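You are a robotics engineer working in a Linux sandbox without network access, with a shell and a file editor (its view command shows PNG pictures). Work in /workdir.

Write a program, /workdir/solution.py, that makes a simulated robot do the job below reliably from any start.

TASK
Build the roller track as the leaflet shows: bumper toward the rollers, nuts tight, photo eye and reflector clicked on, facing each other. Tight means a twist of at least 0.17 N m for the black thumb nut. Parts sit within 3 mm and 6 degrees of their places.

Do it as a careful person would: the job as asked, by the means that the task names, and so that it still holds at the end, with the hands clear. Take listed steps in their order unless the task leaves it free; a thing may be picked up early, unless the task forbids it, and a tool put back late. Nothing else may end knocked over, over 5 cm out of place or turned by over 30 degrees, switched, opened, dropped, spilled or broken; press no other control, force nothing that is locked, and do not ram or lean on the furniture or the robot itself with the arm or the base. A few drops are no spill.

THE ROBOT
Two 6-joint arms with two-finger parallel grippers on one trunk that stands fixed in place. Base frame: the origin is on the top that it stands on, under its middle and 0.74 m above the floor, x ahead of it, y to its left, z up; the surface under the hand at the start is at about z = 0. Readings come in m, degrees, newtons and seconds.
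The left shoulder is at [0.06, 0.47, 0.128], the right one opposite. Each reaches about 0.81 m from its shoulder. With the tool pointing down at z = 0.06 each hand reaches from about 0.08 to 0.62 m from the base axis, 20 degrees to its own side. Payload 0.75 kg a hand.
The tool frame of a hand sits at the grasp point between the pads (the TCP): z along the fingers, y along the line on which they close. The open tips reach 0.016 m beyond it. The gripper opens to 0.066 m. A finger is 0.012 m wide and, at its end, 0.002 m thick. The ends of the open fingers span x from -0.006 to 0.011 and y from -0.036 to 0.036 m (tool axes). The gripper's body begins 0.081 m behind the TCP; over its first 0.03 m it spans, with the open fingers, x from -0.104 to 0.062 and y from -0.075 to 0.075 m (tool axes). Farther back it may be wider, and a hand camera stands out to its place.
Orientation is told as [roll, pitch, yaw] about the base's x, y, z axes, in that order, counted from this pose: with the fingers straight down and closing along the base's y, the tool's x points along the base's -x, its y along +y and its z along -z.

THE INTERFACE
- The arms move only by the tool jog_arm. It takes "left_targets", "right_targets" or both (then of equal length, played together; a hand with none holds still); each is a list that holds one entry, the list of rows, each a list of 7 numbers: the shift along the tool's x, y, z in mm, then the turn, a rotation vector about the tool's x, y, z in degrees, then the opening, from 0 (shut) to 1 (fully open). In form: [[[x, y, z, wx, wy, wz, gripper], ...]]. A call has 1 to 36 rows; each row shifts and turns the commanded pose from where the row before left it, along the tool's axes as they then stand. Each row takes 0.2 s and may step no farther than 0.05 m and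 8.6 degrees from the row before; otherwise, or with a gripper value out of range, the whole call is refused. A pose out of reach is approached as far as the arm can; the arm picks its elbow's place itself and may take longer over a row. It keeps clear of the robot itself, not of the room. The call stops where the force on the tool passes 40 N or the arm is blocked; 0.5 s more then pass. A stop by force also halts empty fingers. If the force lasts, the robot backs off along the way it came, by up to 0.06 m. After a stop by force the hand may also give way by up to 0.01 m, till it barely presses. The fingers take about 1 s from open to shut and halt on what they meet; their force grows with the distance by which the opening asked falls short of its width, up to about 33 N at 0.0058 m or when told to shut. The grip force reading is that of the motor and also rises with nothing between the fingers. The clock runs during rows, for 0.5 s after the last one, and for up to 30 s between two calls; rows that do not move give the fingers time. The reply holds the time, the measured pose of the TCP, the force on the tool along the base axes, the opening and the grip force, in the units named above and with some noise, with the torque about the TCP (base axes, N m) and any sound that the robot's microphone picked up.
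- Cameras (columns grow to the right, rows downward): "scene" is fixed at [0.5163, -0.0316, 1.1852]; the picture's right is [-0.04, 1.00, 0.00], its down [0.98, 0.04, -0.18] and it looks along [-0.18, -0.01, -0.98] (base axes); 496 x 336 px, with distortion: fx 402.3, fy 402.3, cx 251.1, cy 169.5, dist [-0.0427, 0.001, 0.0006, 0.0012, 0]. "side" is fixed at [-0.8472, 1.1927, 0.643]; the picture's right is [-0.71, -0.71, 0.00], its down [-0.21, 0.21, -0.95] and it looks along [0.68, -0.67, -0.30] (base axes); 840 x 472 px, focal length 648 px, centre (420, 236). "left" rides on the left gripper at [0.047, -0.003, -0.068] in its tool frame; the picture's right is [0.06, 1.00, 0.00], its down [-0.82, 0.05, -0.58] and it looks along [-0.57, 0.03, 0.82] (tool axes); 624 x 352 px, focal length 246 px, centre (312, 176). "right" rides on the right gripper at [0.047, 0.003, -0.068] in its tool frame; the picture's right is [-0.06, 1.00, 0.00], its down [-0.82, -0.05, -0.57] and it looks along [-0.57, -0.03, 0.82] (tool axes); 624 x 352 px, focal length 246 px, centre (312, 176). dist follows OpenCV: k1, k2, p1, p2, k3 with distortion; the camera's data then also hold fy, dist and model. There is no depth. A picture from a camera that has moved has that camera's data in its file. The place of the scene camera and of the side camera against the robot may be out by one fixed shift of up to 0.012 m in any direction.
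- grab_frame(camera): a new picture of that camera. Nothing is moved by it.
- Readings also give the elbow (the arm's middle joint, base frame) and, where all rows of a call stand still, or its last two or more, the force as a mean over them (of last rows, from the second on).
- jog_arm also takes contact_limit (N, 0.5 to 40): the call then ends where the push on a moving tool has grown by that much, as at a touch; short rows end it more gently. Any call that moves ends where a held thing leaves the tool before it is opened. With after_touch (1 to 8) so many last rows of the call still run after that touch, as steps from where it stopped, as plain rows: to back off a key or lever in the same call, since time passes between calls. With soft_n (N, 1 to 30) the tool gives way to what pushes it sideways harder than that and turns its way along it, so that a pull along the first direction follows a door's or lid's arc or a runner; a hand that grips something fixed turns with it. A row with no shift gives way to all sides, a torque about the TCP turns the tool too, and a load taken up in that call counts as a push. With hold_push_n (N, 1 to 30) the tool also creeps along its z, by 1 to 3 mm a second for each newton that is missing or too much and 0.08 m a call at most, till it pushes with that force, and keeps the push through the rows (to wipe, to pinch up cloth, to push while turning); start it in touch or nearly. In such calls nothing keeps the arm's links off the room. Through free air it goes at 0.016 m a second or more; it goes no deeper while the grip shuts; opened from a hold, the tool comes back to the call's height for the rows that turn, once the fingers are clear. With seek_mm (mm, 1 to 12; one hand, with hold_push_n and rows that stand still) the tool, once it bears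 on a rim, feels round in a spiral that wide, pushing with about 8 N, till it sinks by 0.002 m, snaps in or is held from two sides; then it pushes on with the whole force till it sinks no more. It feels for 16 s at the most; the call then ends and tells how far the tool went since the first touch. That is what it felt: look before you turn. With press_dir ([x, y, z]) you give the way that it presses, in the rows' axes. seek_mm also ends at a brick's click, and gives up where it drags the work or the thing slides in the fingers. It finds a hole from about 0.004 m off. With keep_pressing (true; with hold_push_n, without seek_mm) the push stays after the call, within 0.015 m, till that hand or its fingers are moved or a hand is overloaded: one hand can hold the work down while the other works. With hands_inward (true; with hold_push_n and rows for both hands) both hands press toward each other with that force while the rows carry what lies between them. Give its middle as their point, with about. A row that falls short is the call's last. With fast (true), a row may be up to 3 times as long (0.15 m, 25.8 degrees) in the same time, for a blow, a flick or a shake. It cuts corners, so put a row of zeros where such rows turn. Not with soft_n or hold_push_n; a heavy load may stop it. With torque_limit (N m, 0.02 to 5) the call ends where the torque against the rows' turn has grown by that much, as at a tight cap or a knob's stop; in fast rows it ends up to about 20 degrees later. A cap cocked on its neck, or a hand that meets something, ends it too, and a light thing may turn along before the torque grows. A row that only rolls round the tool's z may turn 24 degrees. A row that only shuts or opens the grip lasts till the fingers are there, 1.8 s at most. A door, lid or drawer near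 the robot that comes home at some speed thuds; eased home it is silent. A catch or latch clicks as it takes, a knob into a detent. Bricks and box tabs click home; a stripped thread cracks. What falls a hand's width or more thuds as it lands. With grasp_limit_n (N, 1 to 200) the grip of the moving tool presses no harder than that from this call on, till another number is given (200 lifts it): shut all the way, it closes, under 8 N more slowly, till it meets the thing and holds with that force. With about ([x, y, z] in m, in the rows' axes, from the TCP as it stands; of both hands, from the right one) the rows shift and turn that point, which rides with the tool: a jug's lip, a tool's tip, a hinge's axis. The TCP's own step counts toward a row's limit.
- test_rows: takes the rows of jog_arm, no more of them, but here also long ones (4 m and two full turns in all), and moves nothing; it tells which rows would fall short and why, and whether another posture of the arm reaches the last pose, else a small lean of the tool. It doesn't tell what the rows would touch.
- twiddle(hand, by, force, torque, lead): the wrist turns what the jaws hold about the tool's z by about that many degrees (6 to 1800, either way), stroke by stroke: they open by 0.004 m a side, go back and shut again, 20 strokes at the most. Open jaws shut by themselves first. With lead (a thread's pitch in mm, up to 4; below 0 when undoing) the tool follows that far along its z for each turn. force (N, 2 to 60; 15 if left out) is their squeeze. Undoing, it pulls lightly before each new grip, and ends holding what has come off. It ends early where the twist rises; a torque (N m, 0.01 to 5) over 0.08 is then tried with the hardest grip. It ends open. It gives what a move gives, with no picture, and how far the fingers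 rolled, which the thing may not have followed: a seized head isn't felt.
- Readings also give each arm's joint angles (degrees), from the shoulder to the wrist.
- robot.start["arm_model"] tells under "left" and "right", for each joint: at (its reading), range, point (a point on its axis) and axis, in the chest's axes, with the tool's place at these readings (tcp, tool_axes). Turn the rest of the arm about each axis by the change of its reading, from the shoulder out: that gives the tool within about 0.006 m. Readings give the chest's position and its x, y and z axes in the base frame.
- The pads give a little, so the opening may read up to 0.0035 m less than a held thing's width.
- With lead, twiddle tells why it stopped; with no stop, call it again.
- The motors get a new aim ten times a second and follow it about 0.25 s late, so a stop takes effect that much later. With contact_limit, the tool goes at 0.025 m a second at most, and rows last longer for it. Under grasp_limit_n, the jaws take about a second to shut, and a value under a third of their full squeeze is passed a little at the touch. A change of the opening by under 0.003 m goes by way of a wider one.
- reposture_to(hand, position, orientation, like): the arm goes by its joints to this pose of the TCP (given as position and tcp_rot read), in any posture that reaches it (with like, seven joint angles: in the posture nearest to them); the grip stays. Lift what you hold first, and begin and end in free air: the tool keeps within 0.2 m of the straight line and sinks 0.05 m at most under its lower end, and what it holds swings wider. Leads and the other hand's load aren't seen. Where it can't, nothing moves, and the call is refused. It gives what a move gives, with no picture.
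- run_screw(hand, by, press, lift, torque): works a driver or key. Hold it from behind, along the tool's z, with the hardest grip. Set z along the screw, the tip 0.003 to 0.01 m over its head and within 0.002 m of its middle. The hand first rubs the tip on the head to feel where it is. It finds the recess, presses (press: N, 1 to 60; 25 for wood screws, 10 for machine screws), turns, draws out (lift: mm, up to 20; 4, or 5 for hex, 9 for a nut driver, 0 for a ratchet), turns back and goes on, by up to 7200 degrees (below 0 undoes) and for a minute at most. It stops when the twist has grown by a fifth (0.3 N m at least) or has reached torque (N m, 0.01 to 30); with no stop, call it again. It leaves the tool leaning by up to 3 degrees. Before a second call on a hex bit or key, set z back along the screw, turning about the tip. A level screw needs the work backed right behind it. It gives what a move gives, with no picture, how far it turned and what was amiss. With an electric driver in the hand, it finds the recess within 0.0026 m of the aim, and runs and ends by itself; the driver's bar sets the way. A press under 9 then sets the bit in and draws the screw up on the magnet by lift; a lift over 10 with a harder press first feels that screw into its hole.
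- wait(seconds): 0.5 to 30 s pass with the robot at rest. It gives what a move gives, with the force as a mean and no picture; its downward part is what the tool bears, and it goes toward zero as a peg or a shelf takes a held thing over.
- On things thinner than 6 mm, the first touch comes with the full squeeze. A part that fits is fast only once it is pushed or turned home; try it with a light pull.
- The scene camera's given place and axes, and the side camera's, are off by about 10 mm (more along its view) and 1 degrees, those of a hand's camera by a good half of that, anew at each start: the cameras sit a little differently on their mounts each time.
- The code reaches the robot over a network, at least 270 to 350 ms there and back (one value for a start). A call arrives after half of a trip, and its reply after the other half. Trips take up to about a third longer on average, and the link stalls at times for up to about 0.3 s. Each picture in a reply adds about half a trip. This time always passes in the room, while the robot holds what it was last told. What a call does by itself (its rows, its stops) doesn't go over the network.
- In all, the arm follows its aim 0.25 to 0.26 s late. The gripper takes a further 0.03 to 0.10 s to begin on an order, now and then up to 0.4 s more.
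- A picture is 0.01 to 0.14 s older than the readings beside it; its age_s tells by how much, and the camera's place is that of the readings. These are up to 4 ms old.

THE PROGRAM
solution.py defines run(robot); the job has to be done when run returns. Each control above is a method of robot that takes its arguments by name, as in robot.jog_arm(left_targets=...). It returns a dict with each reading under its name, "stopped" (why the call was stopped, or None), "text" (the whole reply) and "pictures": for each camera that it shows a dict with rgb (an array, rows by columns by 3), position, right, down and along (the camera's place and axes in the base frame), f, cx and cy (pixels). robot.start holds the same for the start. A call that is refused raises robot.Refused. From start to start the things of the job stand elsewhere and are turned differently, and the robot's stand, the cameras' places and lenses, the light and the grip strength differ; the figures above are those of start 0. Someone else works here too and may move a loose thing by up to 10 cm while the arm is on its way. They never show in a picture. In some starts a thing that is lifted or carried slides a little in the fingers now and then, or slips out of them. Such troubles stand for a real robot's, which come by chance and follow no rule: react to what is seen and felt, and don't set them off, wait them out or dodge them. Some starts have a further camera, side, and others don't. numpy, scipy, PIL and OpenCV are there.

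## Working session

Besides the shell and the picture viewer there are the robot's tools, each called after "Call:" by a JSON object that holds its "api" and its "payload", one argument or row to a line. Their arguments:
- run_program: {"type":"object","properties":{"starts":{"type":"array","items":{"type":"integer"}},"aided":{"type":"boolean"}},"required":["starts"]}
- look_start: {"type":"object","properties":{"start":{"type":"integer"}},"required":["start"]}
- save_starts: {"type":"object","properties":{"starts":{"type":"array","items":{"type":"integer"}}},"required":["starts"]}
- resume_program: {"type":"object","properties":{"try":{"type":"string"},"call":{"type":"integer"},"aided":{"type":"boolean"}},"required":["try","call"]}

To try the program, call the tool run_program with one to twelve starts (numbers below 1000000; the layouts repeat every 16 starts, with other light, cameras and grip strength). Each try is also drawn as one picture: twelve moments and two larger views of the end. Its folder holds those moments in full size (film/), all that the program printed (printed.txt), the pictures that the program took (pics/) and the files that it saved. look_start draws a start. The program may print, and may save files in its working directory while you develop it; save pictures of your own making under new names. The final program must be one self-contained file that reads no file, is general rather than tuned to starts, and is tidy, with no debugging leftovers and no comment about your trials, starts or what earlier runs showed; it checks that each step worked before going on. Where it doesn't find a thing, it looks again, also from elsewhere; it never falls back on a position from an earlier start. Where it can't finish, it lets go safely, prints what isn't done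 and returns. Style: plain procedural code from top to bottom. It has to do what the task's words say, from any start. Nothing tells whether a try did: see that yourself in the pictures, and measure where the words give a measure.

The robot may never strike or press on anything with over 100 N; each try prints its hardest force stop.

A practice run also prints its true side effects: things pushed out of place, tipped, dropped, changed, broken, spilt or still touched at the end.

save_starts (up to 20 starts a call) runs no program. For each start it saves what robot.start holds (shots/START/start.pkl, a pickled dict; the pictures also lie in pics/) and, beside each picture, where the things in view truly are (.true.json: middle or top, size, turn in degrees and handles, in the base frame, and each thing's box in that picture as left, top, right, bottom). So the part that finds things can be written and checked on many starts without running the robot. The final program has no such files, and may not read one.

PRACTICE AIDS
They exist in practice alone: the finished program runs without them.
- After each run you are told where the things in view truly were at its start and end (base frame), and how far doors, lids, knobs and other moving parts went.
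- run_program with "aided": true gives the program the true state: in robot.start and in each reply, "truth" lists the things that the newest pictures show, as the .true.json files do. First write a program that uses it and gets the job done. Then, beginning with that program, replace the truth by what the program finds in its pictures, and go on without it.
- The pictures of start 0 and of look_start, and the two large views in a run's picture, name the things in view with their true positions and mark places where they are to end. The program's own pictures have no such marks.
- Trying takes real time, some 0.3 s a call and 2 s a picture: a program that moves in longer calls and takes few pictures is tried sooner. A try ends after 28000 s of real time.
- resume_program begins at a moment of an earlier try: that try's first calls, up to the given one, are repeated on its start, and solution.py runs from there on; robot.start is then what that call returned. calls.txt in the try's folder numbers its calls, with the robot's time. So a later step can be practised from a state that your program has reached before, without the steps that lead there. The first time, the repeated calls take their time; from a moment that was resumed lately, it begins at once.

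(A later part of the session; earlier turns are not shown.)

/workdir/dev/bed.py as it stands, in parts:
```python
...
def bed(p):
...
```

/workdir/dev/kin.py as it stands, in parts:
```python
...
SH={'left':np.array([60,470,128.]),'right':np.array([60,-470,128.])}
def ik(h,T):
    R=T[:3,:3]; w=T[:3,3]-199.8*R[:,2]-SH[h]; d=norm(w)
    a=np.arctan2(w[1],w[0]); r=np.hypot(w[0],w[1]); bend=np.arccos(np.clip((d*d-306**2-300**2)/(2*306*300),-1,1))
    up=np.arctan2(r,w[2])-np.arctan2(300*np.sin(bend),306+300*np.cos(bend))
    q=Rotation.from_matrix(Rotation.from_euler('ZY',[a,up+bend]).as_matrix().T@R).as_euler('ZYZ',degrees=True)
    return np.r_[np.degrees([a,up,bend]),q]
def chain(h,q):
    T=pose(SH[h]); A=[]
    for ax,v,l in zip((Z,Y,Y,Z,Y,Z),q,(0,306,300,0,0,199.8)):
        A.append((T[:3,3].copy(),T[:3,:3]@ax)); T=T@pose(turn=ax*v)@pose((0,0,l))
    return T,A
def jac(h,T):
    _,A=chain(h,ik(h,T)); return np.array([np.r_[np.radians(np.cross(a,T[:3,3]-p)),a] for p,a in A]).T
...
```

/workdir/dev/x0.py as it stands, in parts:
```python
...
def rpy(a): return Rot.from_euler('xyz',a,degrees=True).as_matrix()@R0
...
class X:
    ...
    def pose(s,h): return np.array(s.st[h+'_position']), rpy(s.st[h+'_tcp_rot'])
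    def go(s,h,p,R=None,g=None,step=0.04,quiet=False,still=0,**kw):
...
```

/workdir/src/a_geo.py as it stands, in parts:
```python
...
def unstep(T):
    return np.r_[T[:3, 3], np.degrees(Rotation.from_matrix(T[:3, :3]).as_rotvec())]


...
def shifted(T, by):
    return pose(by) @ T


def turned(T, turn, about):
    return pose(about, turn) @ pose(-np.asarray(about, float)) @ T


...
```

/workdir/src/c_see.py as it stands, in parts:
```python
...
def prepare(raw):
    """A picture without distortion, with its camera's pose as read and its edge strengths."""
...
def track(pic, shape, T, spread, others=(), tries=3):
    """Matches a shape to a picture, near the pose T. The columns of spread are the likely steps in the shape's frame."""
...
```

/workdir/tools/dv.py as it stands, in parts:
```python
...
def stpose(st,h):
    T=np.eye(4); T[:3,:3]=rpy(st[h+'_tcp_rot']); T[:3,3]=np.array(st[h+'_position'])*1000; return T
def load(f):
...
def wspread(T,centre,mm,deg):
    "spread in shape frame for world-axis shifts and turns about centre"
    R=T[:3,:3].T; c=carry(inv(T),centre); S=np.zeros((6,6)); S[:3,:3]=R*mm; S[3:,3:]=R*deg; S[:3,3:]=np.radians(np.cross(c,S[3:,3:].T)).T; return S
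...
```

Call:
{"api": "run_program", "payload": {
  "starts": [3,4,13,15],
  "aided": true
}}

```text
start 3: the program ran to its end; ended at 223 s after 135 calls; force stops 0; side effects: none; picture: runs/004_start3/film.png
truly, at the start (base frame, m): roller track bed middle [0.311, -0.02, 0.033], turned -91.0 degrees; white bearing strip middle [0.383, 0.34, 0.018], turned 178.0 degrees; teal guide rail middle [0.352, 0.403, 0.014], turned 0.0 degrees; white bearing strip middle [0.318, 0.499, 0.01], turned -8.0 degrees; teal guide rail middle [0.322, 0.262, 0.014], turned -1.0 degrees; steel roller middle [0.219, -0.294, 0.018], turned 0.0 degrees; steel roller middle [0.257, -0.294, 0.018], turned 0.0 degrees; steel roller middle [0.275, -0.474, 0.01], turned 77.0 degrees; steel roller middle [0.379, -0.463, 0.015], turned 176.0 degrees; steel roller middle [0.409, -0.294, 0.018], turned 0.0 degrees; steel roller middle [0.629, -0.354, 0.01], turned 2.0 degrees; orange brake roller middle [0.295, -0.294, 0.018], turned 0.0 degrees; orange brake roller middle [0.087, -0.186, 0.01], turned 129.0 degrees; yellow end stop middle [0.418, 0.218, 0.034], turned -90.0 degrees; black thumb nut middle [0.537, -0.458, 0.007], turned 23.0 degrees; black thumb nut middle [0.568, -0.327, 0.007], turned -130.0 degrees
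truly, at the end (base frame, m): roller track bed middle [0.311, -0.02, 0.033], turned -91.0 degrees; white bearing strip middle [0.383, 0.34, 0.018], turned 178.0 degrees; teal guide rail middle [0.352, 0.403, 0.014], turned 0.0 degrees; white bearing strip middle [0.318, 0.499, 0.01], turned -8.0 degrees; teal guide rail middle [0.322, 0.262, 0.014], turned -1.0 degrees; steel roller middle [0.219, -0.294, 0.018], turned 0.0 degrees; steel roller middle [0.257, -0.294, 0.018], turned 0.0 degrees; steel roller middle [0.275, -0.474, 0.01], turned 77.0 degrees; steel roller middle [0.379, -0.463, 0.015], turned 176.0 degrees; steel roller middle [0.409, -0.294, 0.018], turned 0.0 degrees; steel roller middle [0.629, -0.354, 0.01], turned 2.0 degrees; orange brake roller middle [0.295, -0.294, 0.018], turned 0.0 degrees; orange brake roller middle [0.087, -0.186, 0.01], turned 129.0 degrees; yellow end stop middle [0.418, 0.218, 0.034], turned -90.0 degrees; black thumb nut middle [0.537, -0.458, 0.007], turned 23.0 degrees; black thumb nut middle [0.568, -0.327, 0.007], turned -130.0 degrees
 12 t 116.5 err [-17.    1.9   3.3] [-0.1 -0.   1.9] None [5.9, 2.1, 4.5] 0.066
22 bed [ 45.  -0. 115.  10.  54. -12.] [45.3, -0.7, 0.0, 114.9, 9.8, 54.6, -11.6] [ 0.7 -0.2  4.4] None
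23 bed [51. 12. 94. 22. 84. 16.] [50.9, 11.8, 0.0, 94.4, 20.9, 83.9, 16.1] [ 1.6 -2.6 -0.5] None
24 bed [ 76.  29.  62.  -1.  88. 102.] [76.1, 28.9, 0.0, 62.1, -1.8, 88.2, 101.7] [ 0.9 -0.8 -1.9] None
25 bed [ 52.  29.  73.  -1.  87. -41.] [51.6, 28.8, 0.0, 71.7, -0.9, 87.2, -40.4] [1.4 1.3 3. ] None
26 bed [63. 10. 91. -9. 84. -1.] [62.8, 11.0, 0.0, 90.3, -9.0, 83.4, -1.3] [ 1.8  1.7 -6.7] None
27 bed [ 82.  42.  49. -20.  86. 101.] [81.9, 43.2, 0.0, 47.3, -20.0, 86.6, 100.4] [ 0.2  0.9 -0.2] None
28 bed [ 65.  38.  51. -12. 107.   7.] [64.8, 38.9, 0.0, 50.0, -11.7, 107.4, 7.3] [-0.   0.5 -5.2] None
29 bed [58. 10. 93.  2. 76. 32.] [58.5, 10.9, 0.0, 92.2, 1.4, 75.9, 32.0] [ 1.7  0.7 -6.6] None
30 bed [66. 19. 83.  3. 70. 43.] [65.9, 18.6, 0.0, 83.0, 2.4, 70.8, 42.5] [ 2.5 -0.6  2.9] None
31 bed [ 65.  19.  79. -11.  89. -19.] [64.9, 20.0, 0.0, 78.3, -10.7, 89.3, -18.6] [ 2.5  0.9 -7.7] None
32 bed [ 51.   7. 100.  20.  66.  15.] [51.4, 8.4, 0.0, 99.8, 19.2, 66.2, 14.9] [ 1.5  0.  -5.3] None
33 bed [60. 36. 52. 12. 91. 83.] [59.7, 36.8, 0.0, 50.8, 12.0, 91.3, 82.9] [ 1.9 -0.6 -0.6] None
34 bed [ 63.  29.  69.  -1.  75. -64.] [63.5, 30.0, 0.0, 68.1, -1.0, 75.5, -64.2] [ 1.5  0.3 -8.6] None
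35 bed [  34.    8.   96.   14.   69. -101.] [34.0, 9.3, 0.0, 95.4, 14.0, 68.4, -100.9] [ 1.4  1.1 -6.3] None
36 bed [ 61.  -9. 123. -12.  55. -17.] [60.7, -9.6, 0.0, 122.6, -12.4, 54.6, -16.8] [1.8 0.3 3.1] None
37 bed [  56.   10.   92.  -14.   60. -104.] [56.3, 9.9, 0.0, 92.5, -14.3, 59.8, -103.4] [-1.8 -0.9 -1.1] None
38 bed [ 42.   5. 105.   8.  71. -50.] [42.5, 5.0, 0.0, 104.9, 8.1, 71.5, -49.2] [0.3 0.8 3.4] None
39 bed [ 56.  30.  63.  -1.  72. -80.] [55.9, 29.9, 0.0, 63.1, -1.0, 72.5, -80.1] [ 0.7 -1.9 -1.1] None
40 bed [75. 12. 92. -8. 62. 26.] [75.3, 13.5, 0.0, 92.0, -8.8, 62.4, 26.0] [ 2.5  0.4 -8.1] None
41 bed [ 81.  13.  95. -18.  76.  75.] [81.0, 12.7, 0.0, 94.9, -18.1, 76.6, 75.0] [1.  0.7 2.5] None
42 bed [ 54.  45.  36.   7.  97. -46.] [54.4, 46.1, 0.0, 34.9, 6.0, 97.9, -45.3] [ 0.7 -0.7 -0.2] None
43 bed [ 79.  42.  44. -12.  98.  50.] [79.1, 43.3, 0.0, 42.5, -12.5, 98.6, 50.2] [ 1.1  1.  -0.6] None
right n 2 t 218.6 err [ 0.9  0.4 -9.1] [-0.4 -0.1 -0.1] None [-1.5, -7.9, -0.7] 0.066
right n 14 t 222.5 err [ -5.3   0.1 -10.3] [ 0.3 -0.1 -0.1] None [-4.5, 0.9, -5.6] 0.066

start 4: the program ran to its end; ended at 228 s after 134 calls; force stops 0; side effects: none; picture: runs/004_start4/film.png
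truly, at the start (base frame, m): roller track bed middle [0.265, -0.066, 0.033], turned -90.0 degrees; white bearing strip middle [0.306, 0.251, 0.018], turned -1.0 degrees; teal guide rail middle [0.307, 0.341, 0.014], turned -1.0 degrees; white bearing strip middle [0.382, 0.438, 0.01], turned 1.0 degrees; teal guide rail middle [0.234, 0.382, 0.006], turned 180.0 degrees; steel roller middle [-0.015, -0.223, 0.01], turned -172.0 degrees; steel roller middle [0.327, -0.587, 0.01], turned -122.0 degrees; steel roller middle [0.428, -0.036, 0.01], turned -19.0 degrees; steel roller middle [0.321, -0.344, 0.018], turned 0.0 degrees; steel roller middle [0.359, -0.344, 0.018], turned 0.0 degrees; steel roller middle [0.435, -0.344, 0.018], turned 0.0 degrees; orange brake roller middle [0.245, -0.344, 0.018], turned 0.0 degrees; orange brake roller middle [0.397, -0.344, 0.018], turned 0.0 degrees; yellow end stop middle [0.371, 0.155, 0.034], turned -91.0 degrees; black thumb nut middle [0.281, -0.49, 0.008], turned -73.0 degrees; black thumb nut middle [0.213, -0.45, 0.015], turned 141.0 degrees
truly, at the end (base frame, m): roller track bed middle [0.265, -0.066, 0.033], turned -90.0 degrees; white bearing strip middle [0.306, 0.251, 0.018], turned -1.0 degrees; teal guide rail middle [0.307, 0.341, 0.014], turned -1.0 degrees; white bearing strip middle [0.382, 0.438, 0.01], turned 1.0 degrees; teal guide rail middle [0.234, 0.382, 0.006], turned 180.0 degrees; steel roller middle [-0.015, -0.223, 0.01], turned -172.0 degrees; steel roller middle [0.327, -0.587, 0.01], turned -122.0 degrees; steel roller middle [0.428, -0.036, 0.01], turned -19.0 degrees; steel roller middle [0.321, -0.344, 0.018], turned 0.0 degrees; steel roller middle [0.359, -0.344, 0.018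], turned 0.0 degrees; steel roller middle [0.435, -0.344, 0.018], turned 0.0 degrees; orange brake roller middle [0.245, -0.344, 0.018], turned 0.0 degrees; orange brake roller middle [0.397, -0.344, 0.018], turned 0.0 degrees; yellow end stop middle [0.371, 0.155, 0.034], turned -91.0 degrees; black thumb nut middle [0.281, -0.49, 0.008], turned -73.0 degrees; black thumb nut middle [0.213, -0.45, 0.015], turned 141.0 degrees
0.2 -0.1 -0.1] None [4.7, 0.1, 2.9] 0.066
22 bed [ 63.  44.  46.   5. 101. 114.] [63.1, 45.7, 0.0, 44.4, 4.4, 102.3, 114.2] [ 1.5  1.3 -9.2] None
23 bed [70.  8. 99.  2. 66. 46.] [69.8, 8.3, 0.0, 99.1, 1.4, 65.7, 46.7] [ 1.8 -0.8 -4. ] None
24 bed [ 68.   7.  95. -10.  85. -15.] [68.3, 8.1, 0.0, 95.1, -10.6, 84.8, -14.5] [ 2.6  0.5 -6. ] None
25 bed [ 53.  -4. 115.  20.  63.  15.] [52.9, -3.4, 0.0, 114.2, 18.9, 62.8, 15.1] [ 2.  -0.4 -3.6] None
26 bed [ 50.  27.  64.   1. 111. -47.] [50.1, 26.9, 0.0, 64.0, 1.1, 111.4, -46.6] [ 1.3 -2.7 -0.3] None
27 bed [62. 22. 76. 12. 81. 83.] [62.0, 23.1, 0.0, 75.7, 11.5, 80.9, 82.8] [  2.5  -0.5 -11.6] None
28 bed [ 66.  16.  89.  -1.  68. -61.] [66.4, 16.9, 0.0, 88.2, -2.1, 68.4, -61.0] [ 2.2 -1.1 -4.9] None
29 bed [  32.   -3.  110.   15.   66. -104.] [31.2, -2.6, 0.0, 109.9, 14.5, 66.0, -104.6] [ 3.4 -1.9 -3. ] None
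30 bed [ 64.  35.  55.  12. 105.   4.] [64.2, 35.9, 0.0, 55.1, 11.1, 105.2, 4.1] [ 2.  -1.3 -2.9] None
31 bed [ 65. -21. 134. -13.  56. -12.] [65.5, -21.6, 0.0, 133.7, -13.9, 56.6, -12.0] [0.6 0.3 2.5] None
32 bed [  56.   31.   60.   -3.   84. -108.] [56.5, 31.3, 0.0, 60.2, -4.3, 83.9, -107.2] [-1.4 -0.6 -1.8] None
33 bed [  58.   -2.  107.  -15.   57. -101.] [58.2, -0.4, 0.0, 106.7, -16.0, 57.3, -100.0] [ 2.   0.2 -6.3] None
34 bed [ 68.  35.  60.   4. 102.  44.] [67.9, 35.1, 0.0, 59.6, 3.4, 102.3, 44.5] [ 1.9 -0.   1.3] None
35 bed [ 42.  -6. 119.   9.  69. -51.] [42.0, -6.7, 0.0, 118.7, 7.7, 69.2, -50.0] [-0.1 -0.1  3.8] None
36 bed [ 58.  16.  84.  -2.  65. -78.] [57.9, 16.4, 0.0, 84.3, -2.4, 65.2, -77.9] [ 1.1 -3.2 -0.8] None
37 bed [ 56.  27.  69.   7.  83. -46.] [56.1, 27.0, 0.0, 68.7, 5.6, 83.0, -46.1] [-0.2 -0.9 -1.9] None
38 bed [ 60.  45.  32.  14. 118.  24.] [60.0, 45.7, 0.0, 32.0, 12.7, 118.0, 23.9] [ 1.7 -1.  -2.1] None
39 bed [58. 28. 76. 16. 70. 76.] [58.1, 28.2, 0.0, 75.1, 15.4, 70.5, 77.2] [ 3.  -0.5  0.6] None
40 bed [ 71.  15.  93. -23.  76. -51.] [70.9, 15.7, 0.0, 92.2, -23.3, 76.5, -51.3] [ 2.4  1.1 -2.1] None
41 bed [ 56. -27. 134.  -7.  58. -26.] [56.7, -26.2, 0.0, 133.1, -7.7, 58.4, -25.8] [ 2.7  1.2 -0.4] None
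42 bed [ 50.  16.  93.  13.  69. 113.] [50.3, 15.4, 0.0, 93.1, 12.2, 69.6, 113.2] [ 1.5 -0.2  3.2] None
43 bed [ 67.  -0. 101.  -1.  99.  12.] [67.2, 0.7, 0.0, 100.7, -1.4, 99.3, 13.1] [ 0.7  1.2 -4.3] None
right n 1 t 224.5 err [-0.7 -1.1 -7.8] [-1.6 -0.2 -0.3] None [1.0, 1.0, -6.0] 0.066
right n 8 t 226.9 err [-2.9  0.5 -2.2] [0.2 0.2 0.1] None [-5.4, -0.6, -5.8] 0.066

start 13: the program ran to its end; ended at 219 s after 137 calls; force stops 0; side effects: none; picture: runs/004_start13/film.png
truly, at the start (base frame, m): roller track bed middle [0.314, -0.009, 0.033], turned -90.0 degrees; white bearing strip middle [0.352, 0.313, 0.018], turned 0.0 degrees; teal guide rail middle [0.381, 0.497, 0.006], turned -13.0 degrees; white bearing strip middle [0.352, 0.268, 0.018], turned 0.0 degrees; teal guide rail middle [0.352, 0.358, 0.014], turned 0.0 degrees; steel roller middle [0.116, -0.314, 0.01], turned -149.0 degrees; steel roller middle [0.082, -0.187, 0.01], turned 106.0 degrees; steel roller middle [0.333, -0.294, 0.018], turned 0.0 degrees; steel roller middle [0.371, -0.294, 0.018], turned 0.0 degrees; steel roller middle [0.409, -0.294, 0.018], turned 0.0 degrees; steel roller middle [0.408, -0.517, 0.01], turned 122.0 degrees; orange brake roller middle [0.472, -0.058, 0.01], turned 172.0 degrees; orange brake roller middle [0.447, -0.294, 0.018], turned 0.0 degrees; yellow end stop middle [0.418, 0.218, 0.034], turned -90.0 degrees; black thumb nut middle [0.239, -0.416, 0.015], turned 25.0 degrees; black thumb nut middle [0.258, -0.304, 0.015], turned -70.0 degrees
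truly, at the end (base frame, m): roller track bed middle [0.314, -0.009, 0.033], turned -90.0 degrees; white bearing strip middle [0.352, 0.313, 0.018], turned 0.0 degrees; teal guide rail middle [0.381, 0.497, 0.006], turned -13.0 degrees; white bearing strip middle [0.352, 0.268, 0.018], turned 0.0 degrees; teal guide rail middle [0.352, 0.358, 0.014], turned 0.0 degrees; steel roller middle [0.116, -0.314, 0.01], turned -149.0 degrees; steel roller middle [0.082, -0.187, 0.01], turned 106.0 degrees; steel roller middle [0.333, -0.294, 0.018], turned 0.0 degrees; steel roller middle [0.371, -0.294, 0.018], turned 0.0 degrees; steel roller middle [0.409, -0.294, 0.018], turned 0.0 degrees; steel roller middle [0.408, -0.517, 0.01], turned 122.0 degrees; orange brake roller middle [0.472, -0.058, 0.01], turned 172.0 degrees; orange brake roller middle [0.447, -0.294, 0.018], turned 0.0 degrees; yellow end stop middle [0.418, 0.218, 0.034], turned -90.0 degrees; black thumb nut middle [0.239, -0.416, 0.015], turned 25.0 degrees; black thumb nut middle [0.258, -0.304, 0.015], turned -70.0 degrees
9
left n 12 t 117.0 err [-4.2  2.1 -6. ] [-1.4 -0.1  0.4] None [-4.5, -0.1, -5.5] 0.0659
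22 bed [ 46.   2. 113.  10.  55. -11.] [46.4, 1.4, 0.0, 112.0, 9.6, 55.0, -10.5] [0.7 2.1 5.5] None
23 bed [51. 14. 92. 22. 84. 17.] [51.1, 13.5, 0.0, 91.8, 21.1, 84.7, 16.7] [ 1.3 -3.9  1.1] None
24 bed [ 76.  31.  57.  -1.  90. 102.] [76.2, 31.0, 0.0, 58.2, -1.8, 89.8, 101.7] [-1.4 -2.  -0.6] None
25 bed [ 52.  31.  68.  -1.  88. -40.] [52.0, 30.8, 0.0, 67.7, -0.9, 88.7, -40.1] [2.2 0.9 5.7] None
26 bed [63. 12. 88. -9. 84. -1.] [63.2, 12.9, 0.0, 87.4, -9.0, 84.3, -1.5] [-0.   1.7 -6.1] None
27 bed [ 82.  46.  41. -20.  89. 100.] [81.8, 47.5, 0.0, 40.2, -20.2, 89.5, 99.2] [ 1.6  0.6 -4.4] None
28 bed [ 65.  42.  44. -12. 110.   7.] [65.0, 41.9, 0.0, 43.7, -11.8, 110.1, 7.0] [-0.3 -0.3 -0.6] None
29 bed [59. 12. 90.  2. 77. 33.] [59.1, 13.0, 0.0, 88.8, 1.2, 77.1, 32.6] [ 0.9  1.4 -4.7] None
30 bed [66. 21. 80.  3. 72. 43.] [66.4, 20.5, 0.0, 79.7, 2.2, 71.9, 43.2] [ 1.5 -0.9  4.8] None
31 bed [ 65.  21.  75. -11.  91. -19.] [65.3, 21.9, 0.0, 75.1, -10.5, 90.2, -18.5] [ 1.1  1.7 -6.8] None
32 bed [52.  9. 98. 19. 66. 16.] [52.1, 10.0, 0.0, 97.3, 19.1, 66.4, 15.5] [ 1.5 -0.2 -3.9] None
33 bed [60. 40. 45. 12. 93. 84.] [60.1, 39.7, 0.0, 45.4, 11.8, 93.3, 83.7] [ 1.5 -1.3  0.7] None
34 bed [ 64.  31.  65.  -1.  77. -64.] [63.8, 31.9, 0.0, 65.1, -1.2, 76.3, -63.7] [ 1.7 -0.1 -9.7] None
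35 bed [  35.   10.   93.   14.   69. -100.] [34.6, 11.2, 0.0, 92.5, 14.0, 69.1, -100.0] [ 4.3  0.4 -4.3] None
36 bed [ 61.  -7. 121. -12.  55. -17.] [61.1, -7.6, 0.0, 120.0, -12.6, 55.2, -16.4] [1.5 1.4 5.2] None
37 bed [  57.   12.   89.  -14.   61. -104.] [56.7, 11.6, 0.0, 89.7, -14.5, 60.8, -102.9] [-1.5 -2.6  1.1] None
38 bed [ 43.   7. 103.   8.  72. -49.] [43.1, 6.5, 0.0, 102.5, 8.2, 71.6, -48.7] [1.2 0.5 4.8] None
39 bed [ 57.  32.  59.  -1.  74. -80.] [56.6, 32.1, 0.0, 59.4, -1.4, 74.0, -79.5] [-0.2 -2.5 -0.8] None
40 bed [76. 14. 90. -8. 63. 26.] [75.7, 15.6, 0.0, 88.7, -8.8, 63.4, 25.9] [ 1.3  2.1 -7.4] None
41 bed [ 81.  15.  92. -18.  77.  74.] [80.8, 14.6, 0.0, 91.9, -18.4, 77.1, 74.3] [1.7 1.7 3.5] None
42 bed [ 79.  47.  36. -12. 101.  50.] [79.3, 47.0, 0.0, 35.2, -13.2, 101.6, 49.5] [1.4 0.9 1.6] None
43 bed [57. 47. 43. 16. 84. 79.] [56.7, 48.7, 0.0, 40.7, 15.0, 85.5, 79.9] [  3.9  -1.  -11.3] None
right n 3 t 214.8 err [  2.7  -2.6 -29.8] [-0.4 -0.4 -0.4] None [-3.4, -5.7, -0.3] 0.0659
right n 14 t 218.7 err [  1.1   1.3 -31. ] [ 0.9 -0.3 -0.6] None [8.0, -1.7, 4.0] 0.0659

start 15: the program ran to its end; ended at 218 s after 129 calls; force stops 0; side effects: none; picture: runs/004_start15/film.png
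truly, at the start (base frame, m): roller track bed middle [0.268, -0.013, 0.033], turned -101.0 degrees; white bearing strip middle [0.43, 0.467, 0.007], turned 9.0 degrees; teal guide rail middle [0.352, 0.403, 0.014], turned 0.0 degrees; white bearing strip middle [0.352, 0.268, 0.018], turned 0.0 degrees; teal guide rail middle [0.232, 0.348, 0.014], turned -178.0 degrees; steel roller middle [0.187, -0.227, 0.016], turned -98.0 degrees; steel roller middle [0.263, -0.471, 0.01], turned 76.0 degrees; steel roller middle [0.333, -0.294, 0.018], turned 0.0 degrees; steel roller middle [0.371, -0.294, 0.018], turned 0.0 degrees; steel roller middle [0.409, -0.294, 0.018], turned 0.0 degrees; steel roller middle [0.485, -0.294, 0.018], turned 0.0 degrees; orange brake roller middle [0.295, -0.294, 0.018], turned 0.0 degrees; orange brake roller middle [0.654, -0.303, 0.01], turned 31.0 degrees; yellow end stop middle [0.418, 0.218, 0.034], turned -90.0 degrees; black thumb nut middle [0.046, -0.273, 0.007], turned 98.0 degrees; black thumb nut middle [0.238, -0.362, 0.015], turned 26.0 degrees
truly, at the end (base frame, m): roller track bed middle [0.268, -0.013, 0.033], turned -101.0 degrees; white bearing strip middle [0.43, 0.467, 0.007], turned 9.0 degrees; teal guide rail middle [0.352, 0.403, 0.014], turned 0.0 degrees; white bearing strip middle [0.352, 0.268, 0.018], turned 0.0 degrees; teal guide rail middle [0.232, 0.348, 0.014], turned -178.0 degrees; steel roller middle [0.187, -0.227, 0.016], turned -98.0 degrees; steel roller middle [0.263, -0.471, 0.01], turned 76.0 degrees; steel roller middle [0.333, -0.294, 0.018], turned 0.0 degrees; steel roller middle [0.371, -0.294, 0.018], turned 0.0 degrees; steel roller middle [0.409, -0.294, 0.018], turned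 0.0 degrees; steel roller middle [0.485, -0.294, 0.018], turned 0.0 degrees; orange brake roller middle [0.295, -0.294, 0.018], turned 0.0 degrees; orange brake roller middle [0.654, -0.303, 0.01], turned 31.0 degrees; yellow end stop middle [0.418, 0.218, 0.034], turned -90.0 degrees; black thumb nut middle [0.046, -0.273, 0.007], turned 98.0 degrees; black thumb nut middle [0.238, -0.362, 0.015], turned 26.0 degrees
n 9 t 115.6 err [ 0.  -0.8 -8.2] [-1.7  0.6  0.1] None [1.1, -0.2, -5.4] 0.066
22 bed [ 69.  14.  94. -11.  75. -34.] [68.8, 14.1, 0.0, 93.1, -11.4, 75.6, -34.1] [2.3 0.3 5.2] None
23 bed [ 59.  32.  66.   2. 108. -14.] [59.3, 31.9, 0.0, 65.2, 1.3, 108.2, -13.8] [2.1 0.3 4.3] None
24 bed [ 64.  17.  80.  12.  74. 112.] [63.6, 18.6, 0.0, 80.0, 11.2, 74.3, 112.4] [ 1.6  0.1 -9.5] None
25 bed [ 73.  32.  55.  -3.  86. 104.] [73.6, 31.8, 0.0, 55.6, -3.9, 85.6, 104.3] [-0.7 -1.8 -3. ] None
26 bed [ 63.  40.  48.  12. 118.  66.] [63.1, 40.2, 0.0, 48.9, 11.7, 116.9, 66.2] [ 0.1  0.1 -2.4] None
27 bed [ 53.  -7. 123.   9.  52.  -3.] [53.8, -7.3, 0.0, 122.4, 7.7, 52.0, -2.6] [1.3 0.9 4.5] None
28 bed [58.  9. 99. 23. 80. 22.] [58.7, 8.5, 0.0, 99.2, 22.0, 79.8, 22.4] [-0.5 -3.6 -1.4] None
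29 bed [ 45.  27.  71.  19.  79. -76.] [44.7, 27.2, 0.0, 70.8, 19.0, 79.1, -75.5] [ 0.5 -0.3  3.8] None
30 bed [  39.   13.   88.    6.   77. -123.] [39.1, 13.9, 0.0, 87.3, 6.0, 76.7, -122.9] [ 0.3  0.9 -6.7] None
31 bed [ 57.  23.  82.  -0.  83. -36.] [56.6, 22.6, 0.0, 81.4, -0.7, 83.3, -35.4] [ 2.6 -1.2  5. ] None
32 bed [70.  7. 94. -8. 84.  6.] [69.9, 7.8, 0.0, 94.4, -8.6, 83.4, 5.8] [ 1.8  0.6 -5.1] None
33 bed [ 85.  42.  50. -20.  87. 104.] [85.3, 41.6, 0.0, 49.9, -20.3, 86.7, 104.1] [-0.1 -1.8  1.9] None
34 bed [ 69.  33.  59. -10. 104.  13.] [69.5, 34.5, 0.0, 58.6, -10.3, 104.0, 13.0] [  0.1   2.6 -10. ] None
35 bed [65.  5. 99.  1. 74. 39.] [65.7, 5.9, 0.0, 98.4, 0.7, 73.9, 39.3] [ 0.3  0.7 -4.7] None
36 bed [ 74.  45.  32. -20. 114. -22.] [74.5, 44.2, 0.0, 34.3, -20.8, 112.7, -21.7] [-0.1 -1.4 -2.4] None
37 bed [71. 17. 86.  2. 69. 48.] [71.1, 17.8, 0.0, 85.8, 1.4, 69.6, 47.9] [ 0.2  0.3 -5.7] None
38 bed [ 71.  17.  81. -10.  90. -13.] [71.0, 17.8, 0.0, 81.5, -10.2, 89.1, -12.6] [ 1.4 -0.4 -7. ] None
39 bed [ 58.   3. 106.  19.  63.  20.] [57.7, 4.1, 0.0, 105.3, 18.4, 62.7, 20.5] [ 1.   0.  -4.5] None
40 bed [ 54.  38.  44.   3. 119. -42.] [54.2, 38.1, 0.0, 44.8, 2.7, 119.0, -42.0] [ 0.  -0.6 -0.3] None
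41 bed [64. 31. 60. 12. 86. 86.] [64.1, 32.7, 0.0, 59.9, 11.3, 86.4, 86.2] [  1.2   0.4 -11.7] None
42 bed [ 67.  29.  68.  -1.  76. -61.] [67.2, 30.4, 0.0, 67.5, -1.7, 75.8, -60.2] [ 0.5 -0.3 -8.9] None
43 bed [ 40.   2. 104.  14.  65. -96.] [40.0, 2.2, 0.0, 104.1, 13.1, 65.2, -95.4] [ 0.3  1.  -3.4] None
right n 2 t 213.6 err [-2.9  0.  -8.6] [-0.8  0.5  0. ] None [0.0, 0.6, -6.5] 0.066
right n 17 t 217.9 err [-2.5  1.4 -3.3] [0.9 0.3 0.4] None [-2.7, 2.5, -6.7] 0.066
```

```bash
ls /workdir/runs
```

```text
002_start0
003_start0
004_start13
004_start15
004_start3
004_start4
```

```bash
cd /workdir
cat > dev/kin2.py <<'E'
exec(open('/workdir/dev/kin.py').read().split("if __name__")[0])
exec(open('/workdir/dev/bed.py').read().split("if __name__")[0].split('\n',2)[2])
p0=pickle.load(open('dev/bed.pkl','rb'))[0]; S=bed(p0)
out=[]
for s in (3,4,13,15):
    P=load(f'runs/004_start{s}/log.pkl'); t=[t for t in json.load(open(f'shots/{s}/pics/000_scene.true.json'))['things'] if 'bed' in t['name']][0]
    B=pose(np.array(t['centre'])*[1000,1000,0],(0,0,t['yaw']))@pose((-13.5,0,0))
    for h in('left','right'):
        Q=[p for p in P if p['cam']==h]; x=np.zeros(9); C=np.diag([1,1,1,3,3,3,10,10,5.])**2
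        for rep in range(2):
          res=[]
          for k,p in enumerate(Q):
            tool=p['tool']; A=np.c_[jac(h,tool),np.eye(6)[:,:3]]; e=A@x
            true=shifted(turned(tool,e[3:],tool[:3,3]),e[:3]); T=tool@inv(true)@B
            if rep==0 and k<2:
                rng=np.random.default_rng(0)
                f=max((track(p,S,turned(T,rng.normal(size=3)*2.5,tool[:3,3]),wspread(T,tool[:3,3],7,2),tries=4) for _ in range(8)),key=lambda f:f['match'])
                f=track(p,S,f['pose'],wspread(T,tool[:3,3],3,1))
            else: f=track(p,S,T,wspread(T,tool[:3,3],3,1),tries=5)
            true=B@inv(f['pose'])@tool; z=np.r_[true[:3,3]-tool[:3,3],unstep(true@inv(tool))[3:]]
            if rep==0:
                K=C@A.T@np.linalg.inv(A@C@A.T+np.diag([1.5,1.5,1.5,.4,.4,.4])**2); x=x+K@(z-e); C=C-K@A@C
            else: out.append(dict(s=s,h=h,tool=tool,z=z,match=f['match'],st=p['st'],told=f['told'],T=f['pose'],B=B)); res.append(np.r_[z-e,f['match']])
        res=np.array(res); print(s,h,x,'rms',res[:,:6].std(0),'max',abs(res[:,:6]).max(0),'match',res[:,6].min(),res[:,6].mean())
pickle.dump(out,open('dev/kin.pkl','wb'))
E
time python3 dev/kin2.py
```

```text
left mount [ 3.19  4.26  4.63  0.2   0.17 -0.06] 0.8679664875091696
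right mount [-2.78 -0.71  5.12 -0.12 -0.34  0.01] 0.9010681506661554
3 left [-0.33  0.63 -0.12  0.37  0.9   1.7   5.27  1.28  1.03] rms [0.26 0.52 0.58 0.18 0.21 0.07] max [0.7  1.32 1.67 0.39 0.58 0.16] match 0.513943013853979 0.6080393436242941
3 right [-0.59 -0.14  0.18  0.26 -0.75  1.63 -5.67  1.71 -0.33] rms [0.37 0.24 0.51 0.16 0.19 0.05] max [0.72 0.5  1.27 0.33 0.43 0.11] match 0.4760607842884776 0.5937915446162626
left mount [  3.69  -3.55 -12.05   0.21  -0.3   -0.04] 0.8794608078784295
right mount [-1.97 -9.14 -2.54 -0.06 -0.34  0.1 ] 0.8287281884724955
4 left [-0.59  0.48 -0.09  2.17  0.5  -0.14  0.82 -3.06 -0.06] rms [0.32 0.53 0.48 0.1  0.16 0.07] max [0.62 1.19 1.23 0.22 0.37 0.13] match 0.5021291765656597 0.559190981258504
4 right [ 0.24  0.1  -0.22 -1.31  1.66 -1.43  3.72  0.68 -0.43] rms [0.35 0.24 0.44 0.17 0.15 0.07] max [0.72 0.6  1.19 0.46 0.37 0.15] match 0.5132978416268483 0.5799679346806434
left mount [ 0.09 -4.24 -9.2   0.42 -0.43  0.11] 0.8236492841313343
right mount [-5.77 -1.72  5.26 -0.49 -0.36 -0.14] 0.8458651079653186
13 left [-0.05 -0.13 -0.02 -0.22 -0.66  0.12 -1.62 -0.01  0.19] rms [0.34 0.6  0.89 0.08 0.19 0.08] max [0.71 1.39 2.15 0.16 0.37 0.15] match 0.5171178117736729 0.5819763305709157
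13 right [ 0.41 -0.19 -0.11 -1.05  0.88  1.12  2.85  0.71 -1.63] rms [0.3  0.25 0.6  0.09 0.18 0.04] max [0.83 0.59 1.38 0.17 0.4  0.1 ] match 0.49242326820708954 0.6198949710777704
left mount [-8.91 -0.33  5.53  0.33  0.06  0.06] 0.7789129465225104
right mount [ 7.34 -0.82  0.1  -0.27 -0.6  -0.25] 0.9069823465586134
15 left [-0.   -0.18 -0.05 -1.14 -1.3  -1.33 -0.76  2.19 -1.09] rms [0.44 0.51 0.72 0.13 0.2  0.09] max [1.03 1.14 1.26 0.26 0.53 0.2 ] match 0.5550226422225363 0.6276229345045258
15 right [-1.17 -0.18 -0.36  2.74  0.19  1.05 -3.49 -1.45 -1.38] rms [0.28 0.25 0.48 0.13 0.18 0.06] max [0.58 0.64 1.2  0.25 0.35 0.15] match 0.508555688655863 0.644303888136833
real	0m24.583s
user	0m22.387s
sys	0m1.900s
```

```bash
cd /workdir; cat > dev/kin3.py <<'E'
exec(open('/workdir/dev/kin.py').read().split("if __name__")[0])
D=pickle.load(open('dev/kin.pkl','rb'))
for s in range(5):
    d=pickle.load(open(f'shots/{s}/start.pkl','rb'))
    print([ (inv(stpose(d,h))@prepare(d['pictures'][h])['read'])[:3,3] for h in('left','right')])
def feats(d,which):
    h=d['h']; T=d['tool']; J=jac(h,T); _,A=chain(h,ik(h,T)); F=[J]; sg=[1,1,1,3,3,3]
    F.append(np.eye(6)[:,:3]); sg+=[10,10,3]
    F.append(np.r_[np.radians(np.cross(Z,T[:3,3]-d['B'][:3,3])),Z][:,None]); sg+=[.4]
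    if 'grav' in which:
        masses=[(.8,(A[1][0]+A[2][0])/2,1),(.6,(A[2][0]+A[3][0])/2,2),(.9,A[3][0]+90*T[:3,2],4)]
        tau=np.array([sum(np.cross(c-A[j][0],-Z*m*9.8e-3)@A[j][1] for m,c,k in masses if k>=j) for j in range(5)])
        F.append(J[:,1:5]*tau[1:5]); sg+=[.2,.3,1,1]
    if 'mount' in which:
        R=T[:3,:3]; M=np.zeros((6,6)); M[:3,:3]=R; M[3:,3:]=R; F.append(M); sg+=[1,1,1.5,.2,.2,.2]
    if 'gain' in which:
        q=ik(h,T); F.append(J*(q-[(-55 if h=='left' else 55),30,70,0,80,0])/50); sg+=[.3]*6
    if 'tilt' in which:
        F.append(np.array([np.r_[np.radians(np.cross(a,T[:3,3]-SH[h])),a] for a in (X,Y)]).T); sg+=[.3,.3]
    if 'fric' in which:
        tq=J.T@np.r_[np.array(d['st'][h+'_ft_force'])*1e-3,np.radians(d['st'][h+'_moment'])]*57.3
        F.append(J*tq); sg+=[.1,.1,.1,.5,.5,.5]
    return np.hstack(F),np.array(sg,float)
for which in ([],['grav'],['mount'],['gain'],['tilt'],['fric'],['mount','grav'],['mount','gain'],['mount','fric'],['mount','grav','gain','tilt','fric']):
    R=[];XS=[]
    for key in sorted({(d['s'],d['h']) for d in D}):
        G=[d for d in D if (d['s'],d['h'])==key]; W=np.array([1/.4]*3+[1/.12]*3)
        Fs=[feats(d,which) for d in G]; sg=Fs[0][1]; As=[f[0]*W[:,None] for f in Fs]; H=sum(a.T@a for a in As)+np.diag(1/sg**2); g=sum(a.T@(d['z']*W) for a,d in zip(As,G))
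        XS.append(np.linalg.solve(H,g))
        for a,d in zip(As,G):
            x=np.linalg.solve(H-a.T@a,g-a.T@(d['z']*W)); R.append(d['z']-a@x/W)
    print(which,np.sqrt((np.array(R)**2).mean(0)))
    if which in(['mount','grav'],['mount','fric']): print(np.array(XS))
E
python3 dev/kin3.py
```

```text
[array([ 47.2 ,  -3.68, -69.17]), array([ 46.58,   2.45, -67.73])]
[array([ 46.99,  -2.9 , -69.14]), array([ 46.61,   2.89, -68.14])]
[array([ 47.19,  -2.69, -69.44]), array([ 47.14,   2.69, -67.77])]
[array([ 47.18,  -3.18, -69.55]), array([ 46.61,   2.99, -67.94])]
[array([ 46.79,  -2.58, -69.28]), array([ 47.05,   3.23, -67.87])]
[] [0.36 0.46 0.66 0.14 0.2  0.07]
['grav'] [0.37 0.46 0.66 0.14 0.19 0.07]
['mount'] [0.36 0.47 0.65 0.12 0.19 0.06]
['gain'] [0.38 0.48 0.67 0.14 0.19 0.07]
['tilt'] [0.36 0.44 0.57 0.13 0.19 0.06]
['fric'] [0.38 0.47 0.7  0.15 0.2  0.08]
['mount', 'grav'] [0.37 0.47 0.65 0.11 0.19 0.06]
[[-0.28  0.47  0.42  0.36  1.04  1.63  5.13  0.86  0.35 -0.12  0.02 -0.17 -0.34  0.26  0.15 -0.24 -0.34  0.03 -0.13  0.01]
 [-0.44 -0.23 -0.18  0.13 -0.77  1.65 -4.83  1.24  0.75 -0.14  0.    0.12  0.35  0.25 -0.1   0.06  1.41 -0.16 -0.03  0.01]
 [-0.6   0.22  0.44  2.23  0.56 -0.25  0.93 -3.35 -0.64 -0.09  0.02 -0.14 -0.03  0.43  0.05 -0.22  0.12  0.07 -0.04 -0.  ]
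 [ 0.25  0.28 -0.38 -1.38  1.67 -1.33  3.44  0.4   0.28  0.08 -0.02  0.03  0.17  0.06 -0.19  0.17  0.59 -0.15 -0.03 -0.01]
 [-0.12 -0.34  1.47 -0.18 -0.6   0.03 -0.81 -0.19 -0.48 -0.01  0.01 -0.42  0.15  0.5   0.23 -0.2  -0.03  0.1   0.02  0.  ]
 [ 0.38 -0.11 -0.03 -1.06  0.86  1.17  2.42  0.62 -0.07  0.09 -0.01 -0.03  0.55  0.33 -0.13  0.11  1.48 -0.02  0.05  0.01]
 [-0.02 -0.08  0.22 -1.03 -1.3  -1.36 -1.05  2.33 -0.4  -0.   -0.01 -0.09  0.01  0.04 -0.15 -0.01  0.43  0.2  -0.07 -0.01]
 [-1.01  0.14  0.34  2.67  0.18  1.03 -2.64 -2.41 -0.74 -0.18 -0.03 -0.24 -0.03  0.08 -0.02 -0.01  0.18 -0.15 -0.01  0.  ]]
['mount', 'gain'] [0.38 0.48 0.67 0.12 0.18 0.06]
['mount', 'fric'] [0.38 0.47 0.7  0.12 0.19 0.06]
[[-0.27  0.68 -0.14  0.37  0.93  1.64  5.03  1.03  1.41 -0.12  0.22 -0.26  0.11  0.03 -0.1   0.01  0.02  0.    0.01  0.15 -0.02 -0.05]
 [-0.46 -0.18  0.21  0.15 -0.75  1.63 -4.92  1.22 -0.04 -0.15 -0.1   0.04  0.65 -0.16 -0.04  0.01  0.03  0.    0.01  0.11 -0.01  0.06]
 [-0.59  0.44 -0.04  2.22  0.5  -0.22  0.73 -3.24 -0.15 -0.09  0.04 -0.2   0.12  0.07 -0.04 -0.    0.01  0.    0.01 -0.06 -0.    0.02]
 [ 0.25  0.07 -0.27 -1.38  1.74 -1.33  3.61  0.73 -0.63  0.08 -0.16  0.15  0.26 -0.16 -0.04 -0.01  0.02  0.    0.   -0.07 -0.    0.06]
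 [-0.11 -0.18  0.09 -0.16 -0.75  0.05 -0.98 -0.03  0.26 -0.01  0.23 -0.24 -0.06  0.11  0.04  0.   -0.   -0.    0.   -0.09 -0.02  0.09]
 [ 0.38 -0.22 -0.13 -1.05  0.89  1.17  2.51  0.79 -1.43  0.09 -0.11  0.09  0.47 -0.04  0.06  0.01  0.04  0.01  0.    0.23 -0.    0.12]
 [-0.01 -0.17 -0.03 -1.03 -1.32 -1.34 -1.06  2.17 -0.53 -0.   -0.21 -0.04  0.36  0.19 -0.07 -0.01 -0.04  0.   -0.    0.01  0.01 -0.22]
 [-0.98 -0.19 -0.39  2.67  0.23  1.07 -2.15 -2.   -1.48 -0.17  0.06  0.05  0.22 -0.16  0.02  0.    0.    0.01  0.    0.01  0.    0.23]]
['mount', 'grav', 'gain', 'tilt', 'fric'] [0.4  0.45 0.62 0.12 0.18 0.06]
```

```bash
cd /workdir
cat > dev/e3.py <<'E'
def fk(h,q):
    p=SH[h].copy(); R=np.eye(3); q=np.array(q)+[0,11.3,-11.3,0,0,0]
    for ax,v,l in zip('zyyzyz',q,(0,.306,.3,0,0,.2)):
        R=R@Rot.from_euler(ax,v,degrees=True).as_matrix(); p=p+R[:,2]*l
    return p,R
def run(robot):
    x=X(robot); rng=np.random.default_rng(0); rec=[]
    P={'left':([.3,.12,.15],rpy([0,0,-60])),'right':([.3,-.3,.15],rpy([0,0,30]))}
    for h in P:
        x.go(h,*P[h],quiet=True); q0=ik(h,*P[h])
        def mv(d,**k):
            x.go(h,*fk(h,q0+d),quiet=True,**k); rec.append((h,x.st['time'],d,ik(h,*x.pose(h))-q0,x.st[h+'_ft_force']))
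        for v in list(np.arange(0,2.01,.25))+list(np.arange(2,-2.01,-.25))+list(np.arange(-2,0.01,.25)): mv(v*np.array([.5,1,-1,1,1,1]))
        for i in range(6): mv(np.zeros(6))
        for i in range(30): mv(rng.normal(size=6)*1.2)
    pickle.dump(rec,open('rec.pkl','wb'))
E
cat dev/x0.py dev/e3.py > solution.py
```

```text
(no output)
```

Call:
{"api": "run_program", "payload": {
  "starts": [4,13]
}}

```text
start 4: the program ran to its end; ended at 155 s after 144 calls; force stops 0; side effects: none; picture: runs/005_start4/film.png
truly, at the start (base frame, m): roller track bed middle [0.265, -0.066, 0.033], turned -90.0 degrees; white bearing strip middle [0.306, 0.251, 0.018], turned -1.0 degrees; teal guide rail middle [0.307, 0.341, 0.014], turned -1.0 degrees; white bearing strip middle [0.382, 0.438, 0.01], turned 1.0 degrees; teal guide rail middle [0.234, 0.382, 0.006], turned 180.0 degrees; steel roller middle [-0.015, -0.223, 0.01], turned -172.0 degrees; steel roller middle [0.327, -0.587, 0.01], turned -122.0 degrees; steel roller middle [0.428, -0.036, 0.01], turned -19.0 degrees; steel roller middle [0.321, -0.344, 0.018], turned 0.0 degrees; steel roller middle [0.359, -0.344, 0.018], turned 0.0 degrees; steel roller middle [0.435, -0.344, 0.018], turned 0.0 degrees; orange brake roller middle [0.245, -0.344, 0.018], turned 0.0 degrees; orange brake roller middle [0.397, -0.344, 0.018], turned 0.0 degrees; yellow end stop middle [0.371, 0.155, 0.034], turned -91.0 degrees; black thumb nut middle [0.281, -0.49, 0.008], turned -73.0 degrees; black thumb nut middle [0.213, -0.45, 0.015], turned 141.0 degrees
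truly, at the end (base frame, m): roller track bed middle [0.265, -0.066, 0.033], turned -90.0 degrees; white bearing strip middle [0.306, 0.251, 0.018], turned -1.0 degrees; teal guide rail middle [0.307, 0.341, 0.014], turned -1.0 degrees; white bearing strip middle [0.382, 0.438, 0.01], turned 1.0 degrees; teal guide rail middle [0.234, 0.382, 0.006], turned 180.0 degrees; steel roller middle [-0.015, -0.223, 0.01], turned -172.0 degrees; steel roller middle [0.327, -0.587, 0.01], turned -122.0 degrees; steel roller middle [0.428, -0.036, 0.01], turned -19.0 degrees; steel roller middle [0.321, -0.344, 0.018], turned 0.0 degrees; steel roller middle [0.359, -0.344, 0.018], turned 0.0 degrees; steel roller middle [0.435, -0.344, 0.018], turned 0.0 degrees; orange brake roller middle [0.245, -0.344, 0.018], turned 0.0 degrees; orange brake roller middle [0.397, -0.344, 0.018], turned 0.0 degrees; yellow end stop middle [0.371, 0.155, 0.034], turned -91.0 degrees; black thumb nut middle [0.281, -0.49, 0.008], turned -73.0 degrees; black thumb nut middle [0.213, -0.45, 0.015], turned 141.0 degrees

start 13: the program ran to its end; ended at 149 s after 144 calls; force stops 0; side effects: none; picture: runs/005_start13/film.png
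truly, at the start (base frame, m): roller track bed middle [0.314, -0.009, 0.033], turned -90.0 degrees; white bearing strip middle [0.352, 0.313, 0.018], turned 0.0 degrees; teal guide rail middle [0.381, 0.497, 0.006], turned -13.0 degrees; white bearing strip middle [0.352, 0.268, 0.018], turned 0.0 degrees; teal guide rail middle [0.352, 0.358, 0.014], turned 0.0 degrees; steel roller middle [0.116, -0.314, 0.01], turned -149.0 degrees; steel roller middle [0.082, -0.187, 0.01], turned 106.0 degrees; steel roller middle [0.333, -0.294, 0.018], turned 0.0 degrees; steel roller middle [0.371, -0.294, 0.018], turned 0.0 degrees; steel roller middle [0.409, -0.294, 0.018], turned 0.0 degrees; steel roller middle [0.408, -0.517, 0.01], turned 122.0 degrees; orange brake roller middle [0.472, -0.058, 0.01], turned 172.0 degrees; orange brake roller middle [0.447, -0.294, 0.018], turned 0.0 degrees; yellow end stop middle [0.418, 0.218, 0.034], turned -90.0 degrees; black thumb nut middle [0.239, -0.416, 0.015], turned 25.0 degrees; black thumb nut middle [0.258, -0.304, 0.015], turned -70.0 degrees
truly, at the end (base frame, m): roller track bed middle [0.314, -0.009, 0.033], turned -90.0 degrees; white bearing strip middle [0.352, 0.313, 0.018], turned 0.0 degrees; teal guide rail middle [0.381, 0.497, 0.006], turned -13.0 degrees; white bearing strip middle [0.352, 0.268, 0.018], turned 0.0 degrees; teal guide rail middle [0.352, 0.358, 0.014], turned 0.0 degrees; steel roller middle [0.116, -0.314, 0.01], turned -149.0 degrees; steel roller middle [0.082, -0.187, 0.01], turned 106.0 degrees; steel roller middle [0.333, -0.294, 0.018], turned 0.0 degrees; steel roller middle [0.371, -0.294, 0.018], turned 0.0 degrees; steel roller middle [0.409, -0.294, 0.018], turned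 0.0 degrees; steel roller middle [0.408, -0.517, 0.01], turned 122.0 degrees; orange brake roller middle [0.472, -0.058, 0.01], turned 172.0 degrees; orange brake roller middle [0.447, -0.294, 0.018], turned 0.0 degrees; yellow end stop middle [0.418, 0.218, 0.034], turned -90.0 degrees; black thumb nut middle [0.239, -0.416, 0.015], turned 25.0 degrees; black thumb nut middle [0.258, -0.304, 0.015], turned -70.0 degrees
```

```bash
cd /workdir; python3 -c "import matplotlib; print(matplotlib.__version__)"; cat > tools/plot.py <<'E'
import numpy as np,cv2
def plot(series,w=320,h=260,title='',lines=True):
    im=np.full((h,w,3),255,np.uint8); A=np.vstack([np.c_[s[0],s[1]] for s in series]); lo,hi=A.min(0),A.max(0); hi=hi+1e-9
    f=lambda x,y:(int(30+(x-lo[0])/(hi[0]-lo[0])*(w-40)),int(h-20-(y-lo[1])/(hi[1]-lo[1])*(h-40)))
    cv2.line(im,f(lo[0],0),f(hi[0],0),(200,200,200)); cv2.line(im,f(0,lo[1]),f(0,hi[1]),(200,200,200))
    for s,c in zip(series,[(255,0,0),(0,0,255),(0,150,0),(0,0,0),(200,0,200),(0,160,160)]):
        P=[f(x,y) for x,y in zip(s[0],s[1])]
        for p in P: cv2.circle(im,p,2,c,-1)
        if lines and len(s)==2:
            for a,b in zip(P,P[1:]): cv2.line(im,a,b,c)
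    cv2.putText(im,f'{title} y[{lo[1]:.2f},{hi[1]:.2f}] x[{lo[0]:.1f},{hi[0]:.1f}]',(2,12),0,.4,(0,0,0)); return im
E
python3 - <<'E'
import sys; sys.path.insert(0,'tools')
from plot import *
import pickle
rows=[]
for s in (4,13):
    R=pickle.load(open(f'runs/005_start{s}/rec.pkl','rb'))
    for h in('left','right'):
        c=np.array([r[2] for r in R if r[0]==h]); m=np.array([r[3] for r in R if r[0]==h]); 
        rows.append(np.hstack([plot([(c[:41,j],m[:41,j]),(c[41:,j],m[41:,j],0)],title=f'{h[0]}{j}') for j in range(6)]))
cv2.imwrite('v/a.png',np.vstack(rows))
E
```

```text
Traceback (most recent call last):
  File "<string>", line 1, in <module>
    import matplotlib; print(matplotlib.__version__)
    ^^^^^^^^^^^^^^^^^
ModuleNotFoundError: No module named 'matplotlib'
```

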